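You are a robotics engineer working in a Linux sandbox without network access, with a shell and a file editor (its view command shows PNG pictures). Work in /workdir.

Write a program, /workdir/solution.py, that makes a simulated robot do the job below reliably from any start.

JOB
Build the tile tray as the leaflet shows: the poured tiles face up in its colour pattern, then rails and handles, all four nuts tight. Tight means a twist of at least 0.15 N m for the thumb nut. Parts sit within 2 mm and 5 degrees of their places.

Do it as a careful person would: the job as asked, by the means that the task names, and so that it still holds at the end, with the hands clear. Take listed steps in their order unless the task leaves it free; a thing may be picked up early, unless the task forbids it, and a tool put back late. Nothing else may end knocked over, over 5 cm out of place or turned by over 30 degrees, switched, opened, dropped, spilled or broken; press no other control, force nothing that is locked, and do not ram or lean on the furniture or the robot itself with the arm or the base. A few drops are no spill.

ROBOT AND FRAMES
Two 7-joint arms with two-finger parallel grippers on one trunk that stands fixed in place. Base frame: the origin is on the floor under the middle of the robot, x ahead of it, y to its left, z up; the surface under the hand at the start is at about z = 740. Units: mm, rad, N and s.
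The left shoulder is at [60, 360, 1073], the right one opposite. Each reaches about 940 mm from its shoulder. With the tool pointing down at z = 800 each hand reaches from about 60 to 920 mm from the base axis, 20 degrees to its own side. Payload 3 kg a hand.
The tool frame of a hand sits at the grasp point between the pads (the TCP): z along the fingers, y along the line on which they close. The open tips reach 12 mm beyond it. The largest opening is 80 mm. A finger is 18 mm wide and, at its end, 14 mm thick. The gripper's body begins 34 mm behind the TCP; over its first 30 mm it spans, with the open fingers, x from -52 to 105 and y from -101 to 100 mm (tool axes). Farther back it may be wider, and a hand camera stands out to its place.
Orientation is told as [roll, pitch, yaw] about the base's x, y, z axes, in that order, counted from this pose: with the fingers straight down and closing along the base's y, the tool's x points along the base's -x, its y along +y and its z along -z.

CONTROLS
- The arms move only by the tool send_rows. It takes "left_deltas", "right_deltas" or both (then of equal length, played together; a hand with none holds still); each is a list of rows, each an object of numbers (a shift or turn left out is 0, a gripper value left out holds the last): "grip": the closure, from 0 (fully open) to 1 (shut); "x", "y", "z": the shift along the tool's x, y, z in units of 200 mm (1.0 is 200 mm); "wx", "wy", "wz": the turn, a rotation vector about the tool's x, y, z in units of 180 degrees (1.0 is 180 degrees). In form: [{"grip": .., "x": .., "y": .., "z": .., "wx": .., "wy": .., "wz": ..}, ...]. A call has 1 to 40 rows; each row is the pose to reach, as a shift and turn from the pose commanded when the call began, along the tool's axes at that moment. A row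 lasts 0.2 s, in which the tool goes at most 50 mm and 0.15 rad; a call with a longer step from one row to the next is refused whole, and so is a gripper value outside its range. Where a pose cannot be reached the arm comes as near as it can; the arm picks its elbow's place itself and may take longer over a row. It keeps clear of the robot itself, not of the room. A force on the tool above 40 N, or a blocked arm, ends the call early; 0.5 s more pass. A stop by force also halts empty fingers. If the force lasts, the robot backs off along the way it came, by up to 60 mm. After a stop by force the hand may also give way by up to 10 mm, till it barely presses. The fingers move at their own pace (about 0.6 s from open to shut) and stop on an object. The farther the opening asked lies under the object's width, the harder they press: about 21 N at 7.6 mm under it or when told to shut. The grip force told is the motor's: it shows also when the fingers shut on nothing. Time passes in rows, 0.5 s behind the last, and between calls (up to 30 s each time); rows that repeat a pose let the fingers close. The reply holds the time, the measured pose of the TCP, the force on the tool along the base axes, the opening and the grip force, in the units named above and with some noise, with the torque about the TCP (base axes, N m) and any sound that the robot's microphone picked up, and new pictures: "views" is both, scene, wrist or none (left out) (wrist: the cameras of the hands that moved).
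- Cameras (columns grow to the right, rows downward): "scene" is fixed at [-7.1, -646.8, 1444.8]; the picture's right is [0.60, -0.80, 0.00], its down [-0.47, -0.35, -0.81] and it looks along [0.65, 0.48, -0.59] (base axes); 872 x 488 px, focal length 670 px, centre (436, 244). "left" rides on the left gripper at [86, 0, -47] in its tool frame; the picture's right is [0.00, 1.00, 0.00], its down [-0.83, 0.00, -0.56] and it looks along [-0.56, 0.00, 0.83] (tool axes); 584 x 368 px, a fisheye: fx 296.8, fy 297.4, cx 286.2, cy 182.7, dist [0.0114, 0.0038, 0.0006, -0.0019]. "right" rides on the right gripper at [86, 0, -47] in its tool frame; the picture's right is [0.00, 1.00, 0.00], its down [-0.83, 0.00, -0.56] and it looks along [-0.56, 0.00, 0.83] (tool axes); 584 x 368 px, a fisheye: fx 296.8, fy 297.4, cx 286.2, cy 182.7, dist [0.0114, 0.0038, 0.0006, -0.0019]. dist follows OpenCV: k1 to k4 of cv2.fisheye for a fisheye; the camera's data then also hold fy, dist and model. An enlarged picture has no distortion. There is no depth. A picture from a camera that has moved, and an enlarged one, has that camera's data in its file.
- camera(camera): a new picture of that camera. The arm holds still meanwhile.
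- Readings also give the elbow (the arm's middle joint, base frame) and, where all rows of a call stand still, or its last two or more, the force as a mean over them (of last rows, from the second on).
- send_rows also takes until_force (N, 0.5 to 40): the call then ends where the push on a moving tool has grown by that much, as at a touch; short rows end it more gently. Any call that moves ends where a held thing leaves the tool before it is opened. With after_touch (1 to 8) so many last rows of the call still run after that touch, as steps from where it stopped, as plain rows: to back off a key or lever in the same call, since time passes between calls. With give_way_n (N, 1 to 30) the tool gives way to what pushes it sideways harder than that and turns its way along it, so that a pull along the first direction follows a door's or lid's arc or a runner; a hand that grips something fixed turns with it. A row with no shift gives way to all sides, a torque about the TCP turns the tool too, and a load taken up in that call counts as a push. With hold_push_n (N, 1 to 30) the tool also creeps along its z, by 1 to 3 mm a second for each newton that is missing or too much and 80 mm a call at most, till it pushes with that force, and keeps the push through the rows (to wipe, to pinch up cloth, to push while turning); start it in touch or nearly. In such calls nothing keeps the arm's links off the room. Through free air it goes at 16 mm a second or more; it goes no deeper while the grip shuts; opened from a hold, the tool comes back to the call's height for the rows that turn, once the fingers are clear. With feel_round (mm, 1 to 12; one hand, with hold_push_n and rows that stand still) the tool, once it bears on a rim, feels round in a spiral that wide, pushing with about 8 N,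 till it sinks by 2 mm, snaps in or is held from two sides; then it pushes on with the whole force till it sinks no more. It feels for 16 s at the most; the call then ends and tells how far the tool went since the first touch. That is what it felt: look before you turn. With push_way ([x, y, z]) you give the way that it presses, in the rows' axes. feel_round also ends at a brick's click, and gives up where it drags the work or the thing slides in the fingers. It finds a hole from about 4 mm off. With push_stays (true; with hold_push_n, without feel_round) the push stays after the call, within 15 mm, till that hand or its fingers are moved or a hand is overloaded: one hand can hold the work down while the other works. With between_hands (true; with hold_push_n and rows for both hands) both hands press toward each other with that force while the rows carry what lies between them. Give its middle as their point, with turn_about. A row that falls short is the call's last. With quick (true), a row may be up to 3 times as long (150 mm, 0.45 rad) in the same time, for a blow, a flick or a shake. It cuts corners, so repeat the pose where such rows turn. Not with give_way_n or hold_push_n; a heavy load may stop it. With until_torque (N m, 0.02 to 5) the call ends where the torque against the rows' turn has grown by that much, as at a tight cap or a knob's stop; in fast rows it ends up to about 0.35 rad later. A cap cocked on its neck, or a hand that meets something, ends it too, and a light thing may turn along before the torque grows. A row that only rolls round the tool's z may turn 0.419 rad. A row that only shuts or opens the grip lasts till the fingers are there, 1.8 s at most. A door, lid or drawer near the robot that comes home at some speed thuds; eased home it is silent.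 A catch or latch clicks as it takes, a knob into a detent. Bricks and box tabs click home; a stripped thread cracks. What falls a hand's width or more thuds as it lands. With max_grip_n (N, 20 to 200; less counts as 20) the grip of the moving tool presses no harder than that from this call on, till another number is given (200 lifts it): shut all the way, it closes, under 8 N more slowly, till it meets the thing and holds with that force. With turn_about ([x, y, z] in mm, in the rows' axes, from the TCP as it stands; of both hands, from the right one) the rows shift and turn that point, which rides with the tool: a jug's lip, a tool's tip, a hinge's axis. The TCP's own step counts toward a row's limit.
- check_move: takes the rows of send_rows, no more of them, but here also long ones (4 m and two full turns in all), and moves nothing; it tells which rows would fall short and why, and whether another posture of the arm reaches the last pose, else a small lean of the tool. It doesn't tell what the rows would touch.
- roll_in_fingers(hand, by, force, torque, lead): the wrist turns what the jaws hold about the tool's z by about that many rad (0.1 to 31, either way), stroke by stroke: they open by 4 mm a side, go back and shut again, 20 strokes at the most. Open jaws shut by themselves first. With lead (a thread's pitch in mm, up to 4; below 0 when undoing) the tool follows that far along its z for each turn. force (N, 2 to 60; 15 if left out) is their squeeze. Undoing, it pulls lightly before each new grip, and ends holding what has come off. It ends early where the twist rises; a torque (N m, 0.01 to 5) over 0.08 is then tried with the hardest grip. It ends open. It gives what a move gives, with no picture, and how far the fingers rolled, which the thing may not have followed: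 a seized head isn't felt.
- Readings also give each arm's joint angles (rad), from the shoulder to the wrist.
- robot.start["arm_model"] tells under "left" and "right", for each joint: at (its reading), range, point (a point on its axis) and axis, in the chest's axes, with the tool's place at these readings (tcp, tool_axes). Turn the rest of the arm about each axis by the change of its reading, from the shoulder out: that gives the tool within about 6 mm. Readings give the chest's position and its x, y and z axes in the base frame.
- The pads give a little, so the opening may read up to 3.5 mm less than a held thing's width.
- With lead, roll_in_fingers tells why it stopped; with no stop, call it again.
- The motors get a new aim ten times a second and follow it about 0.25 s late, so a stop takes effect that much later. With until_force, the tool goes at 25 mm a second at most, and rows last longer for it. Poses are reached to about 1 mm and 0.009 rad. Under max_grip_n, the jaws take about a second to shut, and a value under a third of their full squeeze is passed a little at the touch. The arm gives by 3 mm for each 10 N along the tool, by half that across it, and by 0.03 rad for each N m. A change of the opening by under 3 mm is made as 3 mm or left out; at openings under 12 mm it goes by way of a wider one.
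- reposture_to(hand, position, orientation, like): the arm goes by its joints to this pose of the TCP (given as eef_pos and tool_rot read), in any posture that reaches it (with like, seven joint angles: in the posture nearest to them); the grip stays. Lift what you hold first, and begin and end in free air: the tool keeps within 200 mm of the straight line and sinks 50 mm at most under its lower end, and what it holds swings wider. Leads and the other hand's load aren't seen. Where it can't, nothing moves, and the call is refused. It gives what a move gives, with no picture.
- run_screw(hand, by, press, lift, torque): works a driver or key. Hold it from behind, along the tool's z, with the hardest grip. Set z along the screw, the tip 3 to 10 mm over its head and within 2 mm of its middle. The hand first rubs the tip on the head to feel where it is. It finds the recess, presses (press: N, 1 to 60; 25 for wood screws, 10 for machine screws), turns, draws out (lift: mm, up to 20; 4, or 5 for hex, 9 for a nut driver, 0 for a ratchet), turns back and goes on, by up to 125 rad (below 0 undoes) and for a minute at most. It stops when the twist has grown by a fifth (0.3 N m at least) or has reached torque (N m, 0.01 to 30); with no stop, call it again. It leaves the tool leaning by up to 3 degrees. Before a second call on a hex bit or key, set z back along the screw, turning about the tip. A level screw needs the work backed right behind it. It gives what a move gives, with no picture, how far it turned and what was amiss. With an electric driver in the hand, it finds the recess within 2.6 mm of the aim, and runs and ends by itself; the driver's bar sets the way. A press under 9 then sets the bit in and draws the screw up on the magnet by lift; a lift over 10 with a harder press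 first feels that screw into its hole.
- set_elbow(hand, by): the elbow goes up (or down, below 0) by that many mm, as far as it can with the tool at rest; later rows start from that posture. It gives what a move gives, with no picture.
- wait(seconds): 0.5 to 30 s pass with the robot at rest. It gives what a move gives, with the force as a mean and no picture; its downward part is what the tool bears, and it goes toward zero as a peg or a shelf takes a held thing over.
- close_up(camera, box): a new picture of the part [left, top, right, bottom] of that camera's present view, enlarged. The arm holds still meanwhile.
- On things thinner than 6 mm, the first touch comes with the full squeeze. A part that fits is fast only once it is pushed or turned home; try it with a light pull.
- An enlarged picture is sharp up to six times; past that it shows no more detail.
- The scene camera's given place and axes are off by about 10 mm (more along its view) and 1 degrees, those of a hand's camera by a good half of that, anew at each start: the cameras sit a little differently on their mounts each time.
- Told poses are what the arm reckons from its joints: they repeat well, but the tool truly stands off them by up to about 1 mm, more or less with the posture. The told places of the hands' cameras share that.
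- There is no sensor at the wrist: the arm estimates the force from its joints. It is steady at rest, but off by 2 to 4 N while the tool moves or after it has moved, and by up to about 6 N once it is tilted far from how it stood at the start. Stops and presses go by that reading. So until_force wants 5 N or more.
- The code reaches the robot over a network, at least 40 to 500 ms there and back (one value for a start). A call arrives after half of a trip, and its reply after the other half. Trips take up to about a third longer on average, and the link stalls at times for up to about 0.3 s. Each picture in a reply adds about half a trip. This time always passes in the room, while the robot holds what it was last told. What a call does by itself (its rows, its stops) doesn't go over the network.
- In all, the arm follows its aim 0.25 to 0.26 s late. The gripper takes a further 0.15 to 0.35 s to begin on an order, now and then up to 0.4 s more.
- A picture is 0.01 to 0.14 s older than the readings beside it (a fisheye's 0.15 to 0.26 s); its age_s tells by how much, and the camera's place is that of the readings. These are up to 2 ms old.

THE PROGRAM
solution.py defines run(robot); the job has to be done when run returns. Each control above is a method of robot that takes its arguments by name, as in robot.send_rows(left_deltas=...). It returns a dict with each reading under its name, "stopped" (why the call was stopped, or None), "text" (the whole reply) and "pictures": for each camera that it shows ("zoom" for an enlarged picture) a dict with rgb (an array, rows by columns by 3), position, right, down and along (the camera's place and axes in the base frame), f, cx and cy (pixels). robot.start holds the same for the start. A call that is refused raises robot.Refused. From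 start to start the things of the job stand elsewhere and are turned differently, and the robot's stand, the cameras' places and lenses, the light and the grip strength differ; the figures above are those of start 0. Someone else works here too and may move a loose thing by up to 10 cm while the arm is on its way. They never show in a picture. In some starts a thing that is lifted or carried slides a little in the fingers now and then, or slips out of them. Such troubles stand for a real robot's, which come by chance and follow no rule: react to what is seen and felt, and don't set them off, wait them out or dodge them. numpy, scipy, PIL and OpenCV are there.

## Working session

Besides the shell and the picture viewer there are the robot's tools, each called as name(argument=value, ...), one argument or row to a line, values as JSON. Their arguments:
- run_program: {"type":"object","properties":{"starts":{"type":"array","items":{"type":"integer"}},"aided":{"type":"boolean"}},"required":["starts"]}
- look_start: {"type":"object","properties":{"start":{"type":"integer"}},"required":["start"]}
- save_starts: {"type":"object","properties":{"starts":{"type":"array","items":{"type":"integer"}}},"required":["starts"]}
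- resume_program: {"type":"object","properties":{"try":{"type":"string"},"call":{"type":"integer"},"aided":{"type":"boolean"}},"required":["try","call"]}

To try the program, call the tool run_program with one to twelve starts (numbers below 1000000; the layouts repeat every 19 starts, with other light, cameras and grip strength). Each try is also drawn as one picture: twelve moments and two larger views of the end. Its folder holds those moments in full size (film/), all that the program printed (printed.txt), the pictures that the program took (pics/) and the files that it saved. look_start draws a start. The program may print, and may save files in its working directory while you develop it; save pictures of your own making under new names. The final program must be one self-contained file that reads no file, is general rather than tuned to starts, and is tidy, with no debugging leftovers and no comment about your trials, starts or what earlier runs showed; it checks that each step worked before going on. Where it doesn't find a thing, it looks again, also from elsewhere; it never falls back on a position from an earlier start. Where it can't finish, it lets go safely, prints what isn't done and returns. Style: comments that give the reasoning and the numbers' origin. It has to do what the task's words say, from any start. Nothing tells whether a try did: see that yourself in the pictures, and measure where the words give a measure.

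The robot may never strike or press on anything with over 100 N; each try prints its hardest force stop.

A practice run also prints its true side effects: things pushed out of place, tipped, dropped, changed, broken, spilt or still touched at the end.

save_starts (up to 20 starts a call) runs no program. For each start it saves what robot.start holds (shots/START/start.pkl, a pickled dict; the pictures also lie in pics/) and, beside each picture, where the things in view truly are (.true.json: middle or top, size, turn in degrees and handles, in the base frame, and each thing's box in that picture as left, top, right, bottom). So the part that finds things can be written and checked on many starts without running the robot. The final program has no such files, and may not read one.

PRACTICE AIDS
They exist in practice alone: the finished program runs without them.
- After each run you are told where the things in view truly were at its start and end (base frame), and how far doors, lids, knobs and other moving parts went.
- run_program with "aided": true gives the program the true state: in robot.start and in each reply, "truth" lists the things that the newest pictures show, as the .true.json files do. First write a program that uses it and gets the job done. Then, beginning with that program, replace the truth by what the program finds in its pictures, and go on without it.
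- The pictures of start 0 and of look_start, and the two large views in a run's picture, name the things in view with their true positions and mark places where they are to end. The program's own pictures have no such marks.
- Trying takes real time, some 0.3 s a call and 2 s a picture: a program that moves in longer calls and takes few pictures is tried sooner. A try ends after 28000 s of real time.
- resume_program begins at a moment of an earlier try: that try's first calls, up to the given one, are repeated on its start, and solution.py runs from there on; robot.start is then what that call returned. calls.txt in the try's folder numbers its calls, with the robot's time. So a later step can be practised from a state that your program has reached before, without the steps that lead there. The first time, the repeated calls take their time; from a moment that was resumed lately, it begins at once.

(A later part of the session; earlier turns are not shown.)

```bash
cd /workdir; wc -l src/*.py dev/*.py; cat src/0_head.py src/a_geometry.py src/b_parts.py
```

```text
   31 src/0_head.py
  144 src/a_geometry.py
   85 src/b_parts.py
  219 src/c_camera.py
  242 src/d_table.py
  172 src/e_arm.py
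    9 dev/common.py
   45 dev/dims.py
   26 dev/e1.py
   37 dev/e2.py
   10 dev/e3.py
   23 dev/lib.py
   12 dev/mont.py
    9 dev/parts0.py
   91 dev/parts1.py
   24 dev/rec.py
   21 dev/sv.py
   38 dev/vx.py
   82 dev/x4.py
   59 dev/x5.py
   63 dev/x6.py
   32 dev/x7.py
   36 dev/x8.py
   34 dev/xcal.py
   54 dev/xlib.py
 1598 total
"""Builds the poured tile tray."""

import itertools
from functools import cached_property, lru_cache

import cv2
import numpy as np
from scipy import ndimage
from scipy.optimize import least_squares
from scipy.spatial.transform import Rotation

# Typical colours of each material as the hand cameras show them: facing up, in shade, and
# further ones such as pale marbling or glare. Only their ratios to the table's are used.
PALETTE = {
    "table": ((105, 135, 108), (105, 135, 108), (45, 60, 46), (70, 92, 72), (165, 188, 162)),
    "wood": ((185, 148, 92), (125, 103, 52)),
    "white": ((193, 190, 175), (150, 147, 130), (125, 122, 115)),
    "walnut": ((125, 88, 64), (62, 48, 34)),
    "strap": ((58, 56, 54), (32, 33, 30), (80, 78, 76)),
    "brass": ((215, 172, 62), (110, 95, 25), (240, 215, 110)),
    "orange": ((215, 130, 60), (215, 130, 60), (160, 85, 35)),
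    "magenta": ((190, 65, 110), (190, 65, 110), (205, 130, 155), (120, 30, 65)),
    "teal": ((55, 145, 148), (55, 145, 148), (125, 180, 178), (25, 85, 90)),
    "purple": ((110, 72, 150), (110, 72, 150), (150, 125, 175), (60, 40, 100)),
    # These only serve to predict edges: no pixel is sorted under them.
    "steel": ((175, 172, 162), (175, 172, 162)),
    "hole": ((25, 17, 12), (25, 17, 12)),
    "paper": ((200, 195, 180), (200, 195, 180)),
    "robot": ((60, 60, 60), (60, 60, 60)),
}
MATERIAL = {name: number for number, name in enumerate(PALETTE)}
# ----------------------------------------------------------------------------
# Poses (4 x 4 matrices, mm)
# ----------------------------------------------------------------------------

# The tool's axes with the fingers straight down and closing along the base's y.
DOWN = np.diag([-1.0, 1.0, -1.0])
UP = np.array([0.0, 0.0, 1.0])


def frame(position=(0, 0, 0), axes=None):
    pose = np.eye(4)
    pose[:3, 3] = position
    if axes is not None:
        pose[:3, :3] = axes
    return pose


def turn(vector):
    """The rotation matrix of a rotation vector."""
    return cv2.Rodrigues(np.asarray(vector, float))[0]


def turn_of(axes):
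    """The rotation vector of a rotation matrix."""
    return Rotation.from_matrix(axes).as_rotvec()


def level(x, y, z, yaw=0.0):
    """The pose of a thing that lies level."""
    return frame((x, y, z), turn((0, 0, yaw)))


def upright(position, yaw=0.0, pitch=0.0):
    """A tool pose. At yaw 0 the camera is on the robot's side of the fingers;
    a positive pitch raises the camera and makes it look down more steeply."""
    return frame(position, turn((0, 0, yaw)) @ turn((0, pitch, 0)) @ DOWN)


def inverse(pose):
    return frame(-pose[:3, :3].T @ pose[:3, 3], pose[:3, :3].T)


def apply(pose, points):
    return np.asarray(points, float) @ pose[:3, :3].T + pose[:3, 3]


def shifted(pose, shift):
    return frame(pose[:3, 3] + shift, pose[:3, :3])


def raised(pose, height):
    return shifted(pose, UP * height)


def yaw_of(pose):
    return np.arctan2(pose[1, 0], pose[0, 0])


def tilt_of(pose):
    return np.arccos(np.clip(pose[2, 2], -1, 1))


def wrap(angle, period=2 * np.pi):
    return (angle + period / 2) % period - period / 2


def unit(vector):
    return vector / np.maximum(np.linalg.norm(vector, axis=-1, keepdims=True), 1e-9)


def apart(a, b):
    """The level distance between two poses."""
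    return float(np.linalg.norm(a[:2, 3] - b[:2, 3]))


# ----------------------------------------------------------------------------
# Shapes: lists of convex solids whose faces carry a material
# ----------------------------------------------------------------------------

class Solid:
    """A convex body between two rings of corners."""

    def __init__(self, first, second, material):
        count = len(first)
        self.corners = np.vstack([first, second]).astype(float)
        faces = [[i, (i + 1) % count, count + (i + 1) % count, count + i] for i in range(count)]
        faces += [list(range(count)), list(range(count, 2 * count))]
        self.material = MATERIAL[material]
        self.middle = self.corners.mean(0)
        self.radius = np.linalg.norm(self.corners - self.middle, axis=1).max()
        planes, faces_at = [], {}
        for index, face in enumerate(faces):
            ring = self.corners[face]
            normal = unit(np.cross(ring, np.roll(ring, -1, 0)).sum(0))
            normal *= np.sign(normal @ (ring[0] - self.middle))
            planes.append([*normal, normal @ ring[0]])
            for pair in zip(face, face[1:] + face[:1]):
                faces_at.setdefault(tuple(sorted(pair)), []).append(index)
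        self.planes = np.array(planes)
        self.edges = np.array(list(faces_at))
        self.edge_faces = np.array(list(faces_at.values()))

    def looks(self, pose):
        """For each face its row of TINTS: faces that don't point up lie in shade."""
        return 2 * self.material + (self.planes[:, :3] @ pose[2, :3] < 0.5)

    def entry(self, eye, rays):
        """How far each ray goes till it enters (inf if it misses), and through which face."""
        slope = rays @ self.planes[:, :3].T
        slope[np.abs(slope) < 1e-9] = 1e-9
        reach = (self.planes[:, 3] - self.planes[:, :3] @ eye) / slope
        entering = np.where(slope < 0, reach, -np.inf)
        near, far = entering.max(1), np.where(slope > 0, reach, np.inf).min(1)
        return np.where((near < far) & (near > 0), near, np.inf), entering.argmax(1)

    def top(self, pose, spots, margin):
        """The height of the solid, grown by `margin`, over level spots (-inf beside it)."""
        normals = self.planes[:, :3] @ pose[:3, :3].T
        sideways = np.linalg.norm(normals[:, :2], axis=1)
        room = self.planes[:, 3] + normals @ pose[:3, 3] + margin * sideways - spots @ normals[:, :2].T
        rise = np.where(np.abs(normals[:, 2]) < 1e-6, 1e-6, normals[:, 2])
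        top, bottom = (room / rise)[:, rise > 0].min(1), (room / rise)[:, rise < 0].max(1)
        return np.where(top >= bottom, top, -np.inf)


def prism(outline, z0, z1, material, taper=1.0):
    outline = np.asarray(outline, float)
    middle = outline.mean(0)
    return Solid(np.insert(outline, 2, z0, 1), np.insert(middle + (outline - middle) * taper, 2, z1, 1), material)


def rectangle(length, width, x=0.0, y=0.0):
    return np.array([[-1, -1], [1, -1], [1, 1], [-1, 1]]) * [length / 2, width / 2] + [x, y]


def circle(diameter, x=0.0, y=0.0, count=20):
    angles = np.arange(count) * 2 * np.pi / count
    return np.column_stack([np.cos(angles), np.sin(angles)]) * diameter / 2 + [x, y]


def extruded(profile, axis, start, end, material):
    """A bar along x (axis 0) or y (axis 1) with a profile given as (across, z)."""
    profile = np.asarray(profile, float)
    return Solid(np.insert(profile, axis, start, 1), np.insert(profile, axis, end, 1), material)


# ----------------------------------------------------------------------------
# The kit, as measured in calibrated close-ups. Each part's origin is the middle of
# its underside, with x along its length.
# ----------------------------------------------------------------------------

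TABLE_Z = 740.0
FLOOR = 12.0                 # the base board's top over the table: 10 mm on 2 mm feet
PITCH = 53.0                 # of the pockets; 4 mm ridges leave 49 mm for a 48 mm tile
STUD_X, STUD_Y, STUD_TOP = 119.0, 93.0, 41.0
TILE_WIDTH, TILE_HEIGHT = 48.0, 8.4
RAIL_HEIGHT, HANDLE_HEIGHT, HANDLE_FOOT, BAR_WIDTH = 16.0, 36.0, 4.0, 18.0
NUT_WIDTH, NUT_HEIGHT = 21.0, 15.0
TIP = 12.0                   # the fingertips reach this far beyond the TCP

# The leaflet's rows in the order of its steps 2 to 4, each from left to right. Half a turn
# of the tray gives the same pattern, so either long side may count as the back.
PATTERN = (("orange", "magenta", "teal", "purple"),
           ("magenta", "teal", "teal", "magenta"),
           ("purple", "teal", "magenta", "orange"))
COLOURS = ("orange", "magenta", "teal", "purple")


def tray_shape():
    floor = FLOOR - 0.2
    shape = [prism(rectangle(257.8, 204.2), 1.7, floor, "wood")]
    ridge = np.array([[-2, 0], [2, 0], [2, 4.2], [1, 5.9], [-1, 5.9], [-2, 4.2]]) + [0, floor]
    for line in np.arange(-2, 2.1) * PITCH:
        shape.append(extruded(ridge + [line, 0], 1, -1.5 * PITCH - 2, 1.5 * PITCH + 2, "white"))
    for line in np.arange(-1.5, 1.6) * PITCH:
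        shape.append(extruded(ridge + [line, 0], 0, -2 * PITCH - 2, 2 * PITCH + 2, "white"))
    for end in (-1, 1):
        shape.append(prism(rectangle(19, 166, end * 119.3), floor, FLOOR + 14.5, "walnut"))
    return shape + [solid for end in (-1, 1) for side in (-1, 1) for solid in stud_shape(end * STUD_X, side * STUD_Y)]


def stud_shape(x, y):
    outline = circle(6.0, x, y, 12)
    return [prism(outline, FLOOR - 0.2, STUD_TOP - 1.7, "steel"),
            prism(outline, STUD_TOP - 1.7, STUD_TOP - 0.2, "steel", taper=0.6)]


def tile_shape(colour):
    corner = np.array([[24, 21.8], [23.35, 23.35], [21.8, 24]])
    outline = np.vstack([corner @ turn((0, 0, quarter * np.pi / 2))[:2, :2].T for quarter in range(4)])
    return [prism(outline, 0.2, TILE_HEIGHT - 0.6, "white"), prism(outline, TILE_HEIGHT - 0.6, TILE_HEIGHT, colour)]


def rail_shape():
    holes = [prism(circle(7.6, end * STUD_X, 0, 16), -0.02, RAIL_HEIGHT - 0.08, "hole") for end in (-1, 1)]
    return [prism(rectangle(257.6, 17.7), 0, RAIL_HEIGHT - 0.1, "walnut"), *holes]


def handle_shape():
    shape = [prism(rectangle(99.6, 17.8), HANDLE_HEIGHT - 5, HANDLE_HEIGHT, "strap")]
    for end in (-1, 1):
        riser = np.array([[60.4, HANDLE_FOOT], [54.4, HANDLE_FOOT], [43.8, 35], [49.8, 35]]) * [end, 1]
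        shape.append(prism(rectangle(47.6, 17.8, end * 78.2), 0, HANDLE_FOOT, "strap"))
        shape.append(extruded(riser, 1, -8.9, 8.9, "strap"))
    return shape


def nut_shape():
    return [prism(circle(20.8, count=24), 0, 12.8, "brass"), prism(circle(18.2, count=24), 12.8, 15, "brass")]


def leaflet_shape(lean):
    """The sheet, 420 x 300 mm, with the room above its stand's foot, which reaches 195 mm back.
    The origin is the middle of its lower edge, y points backwards."""
    return [extruded([[0, 0], [195, 0], [195, 5], [300 * np.sin(lean), 300 * np.cos(lean)]], 0, -210, 210, "paper")]


@lru_cache(maxsize=None)
def finger_shape(gap):
    """What the hand hides from its own camera, in the tool's frame and a little oversize."""
    shape = [prism(rectangle(90, 210), -90, -31, "robot")]
    for side in (-1, 1):
        for profile in ([[0, 12.3], [15, 12.3], [15, -7], [0, -7]], [[8, -3], [15, -3], [28, -20], [28, -40], [8, -40]]):
            shape.append(extruded((np.array(profile) + [gap / 2, 0]) * [side, 1], 0, -11, 11, "robot"))
    return shape


SHAPES = {"tray": tray_shape(), "rail": rail_shape(), "handle": handle_shape(), "nut": nut_shape(),
          "leaflet": leaflet_shape(np.radians(25)), **{colour: tile_shape(colour) for colour in COLOURS}}
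```

```bash
cd /workdir; cat src/c_camera.py
```

```text
# ----------------------------------------------------------------------------
# Pictures
# ----------------------------------------------------------------------------

class View:
    """A hand camera's picture, with the tool's pose and opening at that moment."""

    def __init__(self, picture, tool, mount, gap):
        self.rgb = np.ascontiguousarray(picture["rgb"])
        self.size = np.array(self.rgb.shape[1::-1])
        self.focal = np.array([picture["f"], picture.get("fy", picture["f"])], float)
        self.centre = np.array([picture["cx"], picture["cy"]], float)
        self.dist = np.asarray(picture["dist"], float) if picture.get("model") == "fisheye" else None
        self.tool, self.gap = tool, gap
        self.pose = tool @ mount  # the camera's

    @property
    def eye(self):
        return self.pose[:3, 3]

    def _bend(self, angle):
        square, k = angle * angle, self.dist
        return 1 + square * (k[0] + square * (k[1] + square * (k[2] + square * k[3])))

    def project(self, points):
        local = (np.asarray(points, float) - self.eye) @ self.pose[:3, :3]
        if self.dist is None:
            scale = 1 / np.maximum(local[..., 2], 1e-3)
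        else:
            radius = np.hypot(local[..., 0], local[..., 1]) + 1e-9
            angle = np.minimum(np.arctan2(radius, local[..., 2]), 1.6)
            scale = angle * self._bend(angle) / radius
        return local[..., :2] * scale[..., None] * self.focal + self.centre

    def rays(self, pixels):
        flat = (np.asarray(pixels, float) - self.centre) / self.focal
        if self.dist is None:
            ahead = np.ones(flat.shape[:-1])
        else:
            bent = angle = np.hypot(flat[..., 0], flat[..., 1]) + 1e-9
            for _ in range(3):
                angle = bent / self._bend(angle)
            ahead = bent / np.tan(angle)
        return unit(np.concatenate([flat, ahead[..., None]], -1)) @ self.pose[:3, :3].T

    def on_level(self, pixels, z):
        rays = self.rays(pixels)
        return self.eye + rays * ((z - self.eye[2]) / np.minimum(rays[..., 2], -1e-3))[..., None]

    def shows(self, pixels, margin=2):
        inside = np.all((pixels >= margin) & (pixels <= self.size - 1 - margin), -1)
        if self.dist is not None:  # a fisheye's corners are black beyond about 325 px
            inside &= np.linalg.norm(pixels - self.centre, axis=-1) < 318 - margin
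        return inside

    def colours(self, pixels):
        pixels = np.asarray(pixels, np.float32)
        return cv2.remap(self.rgb, pixels[..., 0], pixels[..., 1], cv2.INTER_LINEAR,
                         borderMode=cv2.BORDER_REPLICATE)

    @cached_property
    def materials(self):
        """For each pixel the material with the nearest typical colour."""
        tints = tint(cv2.GaussianBlur(self.rgb, (0, 0), 0.8))
        samples, table = tints[::4, ::4].reshape(-1, 3), TABLE_TINT
        for _ in range(3):
            near = np.linalg.norm((samples - table)[:, :2], axis=1) < 0.12
            if near.mean() > 0.05:
                table = np.median(samples[near], 0)
        numbers, colours = zip(*SORTED)
        typical = (tint(colours) - tint(colours[0]) + table).astype(np.float32)
        return np.array(numbers)[(2 * tints @ typical.T - (typical ** 2).sum(1)).argmax(-1)]

    @property
    def fingers(self):
        return finger_shape(round(self.gap)), self.tool


def tint(rgb):
    """Redness, blueness and (weighted low, since shadows change it) brightness, as logarithms:
    differences between two tints don't depend on a camera's exposure and colour cast."""
    logs = np.log(np.asarray(rgb, np.float32) + 15)  # the offset keeps grain in the dark small
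    return np.stack([logs[..., 0] - logs[..., 1], logs[..., 2] - logs[..., 1], 0.35 * logs.mean(-1)], -1)


TINTS = tint([colours[:2] for colours in PALETTE.values()]).reshape(-1, 3)
SORTED = [(MATERIAL[name], colour) for name in list(PALETTE)[:MATERIAL["steel"]] for colour in PALETTE[name]]
TABLE_TINT = np.array([-0.16, -0.18, 1.67])  # the hand cameras' casts move it by about 0.05


# ----------------------------------------------------------------------------
# Fitting a shape's edges to a picture
# ----------------------------------------------------------------------------

def cast(scene, eye, rays):
    """Distance and look of the first thing along each ray; scene: (shape, pose) pairs."""
    depth = np.full(len(rays), np.inf)
    look = np.zeros(len(rays), int)  # the table's, where no shape is hit
    for shape, pose in scene:
        own_eye, own_rays = (eye - pose[:3, 3]) @ pose[:3, :3], rays @ pose[:3, :3]
        for solid in shape:
            toward = solid.middle - own_eye
            near = np.flatnonzero(toward @ toward - (own_rays @ toward) ** 2 < solid.radius ** 2)
            if len(near):
                reach, face = solid.entry(own_eye, own_rays[near])
                first = reach < depth[near]
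                depth[near[first]], look[near[first]] = reach[first], solid.looks(pose)[face[first]]
    return depth, look


class Outline:
    """Points on those edges of a shape that a view should show as a change of colour."""

    def __init__(self, view, shape, pose, around, spacing=5.0):
        eye = apply(inverse(pose), view.eye)
        points, tangents, owners = [], [], []
        for number, solid in enumerate(shape):
            front = (solid.planes[:, :3] @ eye > solid.planes[:, 3])[solid.edge_faces]
            looks = solid.looks(pose)[solid.edge_faces]
            wanted = (front[:, 0] != front[:, 1]) | (front.all(1) & (looks[:, 0] != looks[:, 1]))
            ends = solid.corners[solid.edges[wanted]]
            pixels = view.project(apply(pose, ends))
            counts = np.clip(np.round(np.linalg.norm(pixels[:, 1] - pixels[:, 0], axis=1) / spacing), 1, 120)
            for (a, b), count in zip(ends, counts.astype(int)):
                points.append(a + (b - a) * ((np.arange(count) + 0.5) / count)[:, None])
                tangents.append(np.tile(unit(b - a), (count, 1)))
                owners.append(np.full(count, number))
        points, tangents, owners = map(np.concatenate, (points, tangents, owners))
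        world = apply(pose, points)
        pixels = view.project(world)
        along = unit(view.project(apply(pose, points + 0.1 * tangents)) - pixels)
        keep = view.shows(pixels, 5)
        points, owners, world, pixels, along = (a[keep] for a in (points, owners, world, pixels, along))
        normals = along[:, ::-1] * [1, -1]

        # What lies 1.5 px to either side tells which change to expect; fingers spoil a wider band.
        steps = np.array([0.0, -1.5, 1.5, -7.0, 7.0])[:, None, None]
        rays = view.rays(pixels + steps * normals).reshape(-1, 3)
        scene = [(shape, pose), *around, view.fingers]
        depth, look = (a.reshape(5, -1) for a in cast(scene, view.eye, rays))
        change = TINTS[look[2]] - TINTS[look[1]]
        keep = ((depth[0] > np.linalg.norm(world - view.eye, axis=1) - 1.0)
                & (look // 2 != MATERIAL["robot"]).all(0)
                & (np.linalg.norm(change, axis=1) > 0.12))
        self.view = view
        self.points, self.owners, self.pixels = points[keep], owners[keep], pixels[keep]
        self.normals, self.change = normals[keep], change[keep]

    def __len__(self):
        return len(self.points)

    def search(self, span):
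        """Finds for each point the three likeliest edges within `span` px along its normal."""
        reach = int(np.ceil(span)) + 3
        offsets = np.arange(-reach, reach + 1.0)
        line = self.pixels[:, None] + offsets[:, None] * self.normals[:, None]
        along = (self.normals[:, ::-1] * [1, -1])[:, None]
        profile = tint(np.mean([self.view.colours(line + side * along) for side in (-1.5, 0, 1.5)], 0))
        slope = ndimage.gaussian_filter1d(profile, 1.0, axis=1, order=1, mode="nearest")
        size = np.linalg.norm(self.change, axis=1)[:, None]
        rise = np.maximum(np.einsum("nsc,nc->ns", slope, self.change) / size, 0)
        rise *= self.view.shows(line)
        # A blurred step of the expected size has a slope of about 0.3 of it per pixel.
        score = np.minimum(rise / (0.3 * size), 1) * (rise / (np.linalg.norm(slope, axis=2) + 1e-6)) ** 2
        before, here, after = rise[:, :-2], rise[:, 1:-1], rise[:, 2:]
        score = score[:, 1:-1] * ((here > before) & (here >= after))
        place = offsets[1:-1] + 0.5 * (before - after) / np.minimum(before - 2 * here + after, -1e-9)
        best = np.argsort(-score * np.exp(-0.5 * (offsets[1:-1] / reach) ** 2), axis=1)[:, :3]
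        self.scores = np.take_along_axis(score, best, 1)
        self.offsets = np.clip(np.take_along_axis(place, best, 1), -reach, reach)

    def shift(self, pose):
        """How far along their normals the points move when the shape takes this pose (px)."""
        return ((self.view.project(apply(pose, self.points)) - self.pixels) * self.normals).sum(1)

    def pull(self, shift, blur):
        """Toward which offset the edges near `shift` pull each point, and how surely."""
        weights = self.scores ** 2 * np.exp(-0.5 * ((self.offsets - shift[:, None]) / blur) ** 2)
        total = weights.sum(1)
        return (weights * self.offsets).sum(1) / (total + 1e-9), total / (total + 0.1)

    def support(self, pose):
        """Which points have a clear edge within 1.5 px."""
        return ((np.abs(self.offsets - self.shift(pose)[:, None]) < 1.5) & (self.scores > 0.2)).any(1)


# How far a thing is likely to shift (mm) and turn (rad) along its own axes: a fit's prior.
ON_TABLE = np.array([20, 20, 0, 0, 0, 0.4])
FREE = np.array([20, 20, 20, 0.4, 0.4, 0.4])


def nudged(pose, step):
    return pose @ frame(step[:3], turn(step[3:]))


def fit(view, shape, pose, around=(), freedom=ON_TABLE, spans=(4.0, 1.5)):
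    """Moves a shape onto its edges in a view, searching `spans` (mm) round it in turn.
    Returns the pose and the share of the expected edge that was found."""
    basis = np.diag(freedom)[np.flatnonzero(freedom)]
    first, total = pose, np.zeros(len(basis))
    for span in spans:
        outline = Outline(view, shape, pose, around)
        if len(outline) < 8:
            return pose, 0.0
        scale = view.focal[0] / np.median(np.linalg.norm(apply(pose, outline.points) - view.eye, axis=1))
        reach = np.clip(span * scale, 3, 60)
        outline.search(reach * 1.3)
        slope = np.column_stack([outline.shift(nudged(first, (total + 1e-3 * e) @ basis)) / 1e-3
                                 for e in np.eye(len(basis))])
        # The points of one edge share its bias, so each counts as no surer than 1.5 mm.
        weight = 1 / (0.5 + (1.5 * scale) ** 2)
        step = np.zeros(len(basis))
        for share in np.repeat(np.linspace(0, 1, 7), 2):  # from a wide pull to a narrow one
            target, sure = outline.pull(slope @ step, (0.7 * reach) ** (1 - share) * 0.8 ** share)
            weighed = slope.T * sure * weight
            step = np.linalg.solve(weighed @ slope + np.eye(len(basis)), weighed @ target - total)
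        total = total + step
        pose = nudged(first, total @ basis)
    return pose, float(outline.support(pose).mean())
```

```bash
cd /workdir; cat src/d_table.py
```

```text
# ----------------------------------------------------------------------------
# Finding things
# ----------------------------------------------------------------------------

def ringed(z, length, width, x=0.0, ring=7.0):
    """A top face, and with a negative weight the band round it."""
    inner, outer = length * width, (length + 2 * ring) * (width + 2 * ring)
    against = 0.5 / (outer - inner)
    return [(z, rectangle(length, width, x), 1 + against * inner),
            (z, rectangle(length + 2 * ring, width + 2 * ring, x), -against * outer)]


# What a thing looks like from above: (height, outline, weight) patches, and the yaws to try (degrees).
TEMPLATES = {
    "tray": (ringed(FLOOR, 258, 204, ring=12), range(0, 180, 4)),
    "leaflet": ([(0, rectangle(410, 20, 0, 12), 1.0), (0, rectangle(410, 14, 0, -9), -0.7),
                 (0, rectangle(14, 12, -224, 2), -0.3), (0, rectangle(14, 12, 224, 2), -0.3)], range(-136, -43, 2)),
    "rail": (ringed(RAIL_HEIGHT, 258, 18, ring=9), range(0, 180, 2)),
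    "handle": ([(z, outline, weight * share)
                for share, *face in ((0.5, HANDLE_HEIGHT, 100, 18), (0.25, HANDLE_FOOT, 42, 18, 81),
                                     (0.25, HANDLE_FOOT, 42, 18, -81))
                for z, outline, weight in ringed(*face)], range(0, 180, 3)),
    "nut": (ringed(NUT_HEIGHT - 1, 17, 17, ring=9), [0]),
    **{colour: (ringed(TILE_HEIGHT, TILE_WIDTH, TILE_WIDTH), range(0, 90, 6)) for colour in COLOURS},
}
# The materials that speak for a thing: its own first, then those that blur and glare turn it into.
MARKS = {
    "tray": {"wood": 1, "walnut": 1, "orange": 1, "white": 0.6, "magenta": 0.8, "teal": 0.8, "purple": 0.8},
    "leaflet": {"white": 1},
    "rail": {"walnut": 1, "white": 0.6, "wood": 0.6},
    "handle": {"strap": 1, "white": 0.5},
    "nut": {"brass": 1, "wood": 0.6, "orange": 0.5},
    "orange": {"orange": 1, "wood": 0.8, "walnut": 0.5, "white": 0.3},
    **{colour: {colour: 1, "white": 0.3} for colour in ("magenta", "teal", "purple")},
}
CELL = 3.0  # mm, of the plans in which templates are matched


@lru_cache(maxsize=None)
def kernels(kind, degrees):
    """A template turned by a yaw, as one correlation kernel for each height."""
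    patches = TEMPLATES[kind][0]
    turned = [outline @ turn((0, 0, np.radians(degrees)))[:2, :2].T / CELL for _, outline, _ in patches]
    half = np.ceil(np.abs(np.vstack(turned)).max(0)).astype(int) + 1
    layers = {}
    for (z, _, weight), outline in zip(patches, turned):
        fine = np.zeros((2 * half[::-1] + 1) * 4, np.float32)
        cv2.fillConvexPoly(fine, np.round((outline + half + 0.5) * 4 - 0.5).astype(np.int32), 1)
        patch = cv2.resize(fine, None, fx=0.25, fy=0.25, interpolation=cv2.INTER_AREA)
        layers[z] = layers.get(z, 0) + patch * (weight / patch.sum())
    return layers


def plan(views, masks, low, high, z):
    """The mean of the views' masks, drawn from above at one height. NaN marks hidden pixels."""
    x, y = np.meshgrid(np.arange(low[0], high[0], CELL), np.arange(low[1], high[1], CELL))
    total, count = np.zeros((2, *x.shape), np.float32)
    for view, mask in zip(views, masks):
        pixels = view.project(np.stack([x, y, np.full_like(x, z)], -1)).astype(np.float32)
        values = cv2.remap(mask.astype(np.float32), pixels[..., 0], pixels[..., 1], cv2.INTER_LINEAR)
        seen = view.shows(pixels) & ~np.isnan(values)
        total += np.where(seen, values, 0)
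        count += seen
    return total / np.maximum(count, 1)


def matches(views, masks, kind, least):
    """Poses on the table at which a thing's template scores at least so much, the best first."""
    patches, yaws = TEMPLATES[kind]
    spots = np.vstack([view.on_level(np.argwhere(mask[::3, ::3] > 0.55)[:, ::-1] * 3, TABLE_Z + patches[0][0])
                       for view, mask in zip(views, masks)])[:, :2]
    if len(spots) < 4:
        return []
    low, high = spots.min(0) - 30, spots.max(0) + 30
    plans = {z: plan(views, masks, low, high, TABLE_Z + z) for z in kernels(kind, 0)}
    if plans[patches[0][0]].sum() * CELL ** 2 < least * cv2.contourArea(patches[0][1].astype(np.float32)):
        return []
    best, best_yaw = np.zeros((2, *plans[patches[0][0]].shape))
    for yaw in yaws:
        score = sum(cv2.filter2D(plans[z], -1, kernel, borderType=cv2.BORDER_CONSTANT)
                    for z, kernel in kernels(kind, yaw).items())
        best_yaw[score > best] = yaw
        best = np.maximum(best, score)
    peaks = np.argwhere((best >= least) & (best == ndimage.maximum_filter(best, 7)))
    return [level(*(low + CELL * peak[::-1]), TABLE_Z, np.radians(best_yaw[tuple(peak)]))
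            for peak in sorted(peaks, key=lambda peak: -best[tuple(peak)])[:12]]


def face_points(kind):
    """Points spread over a thing's top faces."""
    steps = np.linspace(-0.8, 0.8, 5)
    return np.array([[*(outline.mean(0) + (outline[2] - outline.mean(0)) * (a, b)), z]
                     for z, outline, weight in TEMPLATES[kind][0] if weight > 0 for a in steps for b in steps])


def marked(view, kind):
    """For each pixel how much it speaks for a kind of thing."""
    return np.array([MARKS[kind].get(name, 0.0) for name in PALETTE], np.float32)[view.materials]


class Thing:
    def __init__(self, kind, pose, freedom=ON_TABLE):
        self.kind, self.pose, self.freedom = kind, pose, freedom

    @property
    def body(self):
        return SHAPES[self.kind], self.pose


class Table:
    """What is known to stand on the table, kept up to date from pictures."""

    def __init__(self):
        self.outline = self.tray = self.leaflet = None
        self.loose = []
        self.built = {}  # for each filled place of the tray, its part's pose in the tray's frame

    def bodies(self, *without):
        things = [thing for thing in (self.tray, self.leaflet, *self.loose) if thing and thing not in without]
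        parts = [(SHAPES[place.kind], self.tray.pose @ pose) for place, pose in self.built.items() if place not in without]
        return [thing.body for thing in things] + parts

    def inside(self, spots):
        """How far inside the table's edge these spots lie."""
        inward = unit(np.roll(self.outline, -1, 0) - self.outline)[:, ::-1] * [-1, 1]
        return (np.asarray(spots)[..., :2] @ inward.T - (self.outline * inward).sum(1)).min(-1)

    def expected(self, view, bodies):
        """The material that each pixel should show; "paper" also stands for all beyond the table."""
        width, height = view.size
        pixels = np.stack(np.meshgrid(np.arange(1, width + 2, 3), np.arange(1, height + 2, 3)), -1)
        materials = cast([*bodies, view.fingers], view.eye, view.rays(pixels).reshape(-1, 3))[1] // 2
        materials = materials.reshape(pixels.shape[:2])
        if self.outline is not None:
            materials[(materials == 0) & (self.inside(view.on_level(pixels, TABLE_Z + 8)) < -8)] = MATERIAL["paper"]
        return materials

    @staticmethod
    def enlarged(view, coarse, grow=1):
        """A mask made from `expected`, grown by some of its cells and brought to the picture's size."""
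        coarse = ndimage.maximum_filter(coarse, 2 * grow + 1)
        return coarse.repeat(3, 0).repeat(3, 1)[:view.size[1], :view.size[0]]

    def open_masks(self, views, masks):
        """The masks, unknown behind the fingers and nothing beyond the table."""
        for view, mask in zip(views, masks):
            expected = self.expected(view, [])
            mask = mask * ~self.enlarged(view, expected == MATERIAL["paper"], 0)
            yield np.where(self.enlarged(view, expected == MATERIAL["robot"]), np.nan, mask)

    def find_outline(self, views):
        """The table's edge: the hull of the largest green patch."""
        self.outline, low, high = None, np.array([200, -1000]), np.array([1300, 1000])
        masks = list(self.open_masks(views, [view.materials == MATERIAL["table"] for view in views]))
        green = cv2.morphologyEx((plan(views, masks, low, high, TABLE_Z) > 0.6).astype(np.uint8),
                                 cv2.MORPH_OPEN, np.ones((7, 7), np.uint8))
        patches, count = ndimage.label(green)
        if count:
            cells = np.argwhere(patches == 1 + np.bincount(patches[patches > 0] - 1).argmax())[:, ::-1]
            self.outline = low + CELL * cv2.convexHull(cells.astype(np.int32))[:, 0]

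    def find_large(self, views, kind):
        """The tray or the leaflet: the best match whose edges some view bears out."""
        masks = list(self.open_masks(views, [marked(view, kind) for view in views]))
        for pose in matches(views, masks, kind, 0.4):
            if self.inside(pose[:3, 3]) > 80:  # else it is the wall behind the table
                fits = [fit(view, SHAPES[kind], pose, spans=(14, 8, 4, 2)) for view in views]
                found = [support * len(Outline(view, SHAPES[kind], pose, [])) for view, (pose, support) in zip(views, fits)]
                pose, support = fits[np.argmax(found)]
                if support > 0.5:
                    return Thing(kind, pose)
        return None

    def heights(self, spots, margin, bodies):
        """The highest of the bodies, each grown sideways by `margin`, over each spot."""
        heights = np.full(len(spots), TABLE_Z)
        low, high = spots.min(0), spots.max(0)
        for shape, pose in bodies:
            for solid in shape:
                corners = apply(pose, solid.corners)[:, :2]
                first, last = corners.min(0) - margin, corners.max(0) + margin
                if (first < high).all() and (last > low).all():
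                    near = np.flatnonzero(((spots > first) & (spots < last)).all(1))
                    heights[near] = np.maximum(heights[near], solid.top(pose, spots[near], margin))
        return heights

    def sight(self, view, thing, around):
        """The share of a thing's top that a view should show, and how much that part looks like it."""
        points = apply(thing.pose, face_points(thing.kind))
        pixels, distances = view.project(points), np.linalg.norm(points - view.eye, axis=1)
        depth = cast([*around, thing.body, view.fingers], view.eye, unit(points - view.eye))[0]
        shown = view.shows(pixels, 4) & (depth > distances - 4)
        if not shown.any():
            return 0.0, 0.0
        columns, rows = pixels[shown].round().astype(int).T
        return shown.mean(), marked(view, thing.kind)[rows, columns].mean()

    def confirm(self, view, thing, spans):
        """Refits a thing; tells whether edges and colour bear it out there."""
        around = self.bodies(thing)
        pose, support = fit(view, *thing.body, around, thing.freedom, spans)
        shown, likeness = self.sight(view, Thing(thing.kind, pose), around)
        # A nut's flanks mirror the table, so much of its outline never shows.
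        if shown < 0.3 or likeness < 0.4 or support < (0.25 if thing.kind == "nut" else 0.55):
            return False
        thing.pose, thing.support = pose, support
        return True

    def observe(self, view):
        """Follows the loose parts that a view shows, drops those that are gone and adds new ones."""
        for thing in list(self.loose):
            shown, _ = self.sight(view, thing, self.bodies(thing))
            if shown > 0.35 and not self.confirm(view, thing, (5, 2)) and shown > 0.75:
                self.loose.remove(thing)
        expected = self.expected(view, self.bodies())
        for kind in ("rail", "handle", *COLOURS, "nut"):
            tried = []
            while True:
                # On the bare table all of a kind's marks count, on other things only its own material.
                own = MATERIAL[next(iter(MARKS[kind]))]
                mask = np.where(self.enlarged(view, expected != 0), view.materials == own, marked(view, kind))
                mask *= ~self.enlarged(view, np.isin(expected, (own, MATERIAL["paper"], MATERIAL["robot"])))
                found = False
                for pose in matches([view], [mask], kind, 0.35):
                    if all(apart(pose, other) > 12 for other in tried):
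                        tried.append(pose)
                        found |= self.add(view, Thing(kind, pose))
                if not found:
                    break
                expected = self.expected(view, self.bodies())

    def add(self, view, thing):
        """Takes up a matched thing if a fit bears it out, on the table or lying on something."""
        spots = apply(thing.pose, face_points(thing.kind))[:, :2]
        if np.mean(self.heights(spots, 0, [other.body for other in self.loose if other.kind == thing.kind]) > TABLE_Z) > 0.5:
            return False
        if self.sight(view, thing, [])[0] < 0.7 or not self.confirm(view, thing, (9, 4, 2)):
            return False
        self.loose.append(thing)
        return True
```

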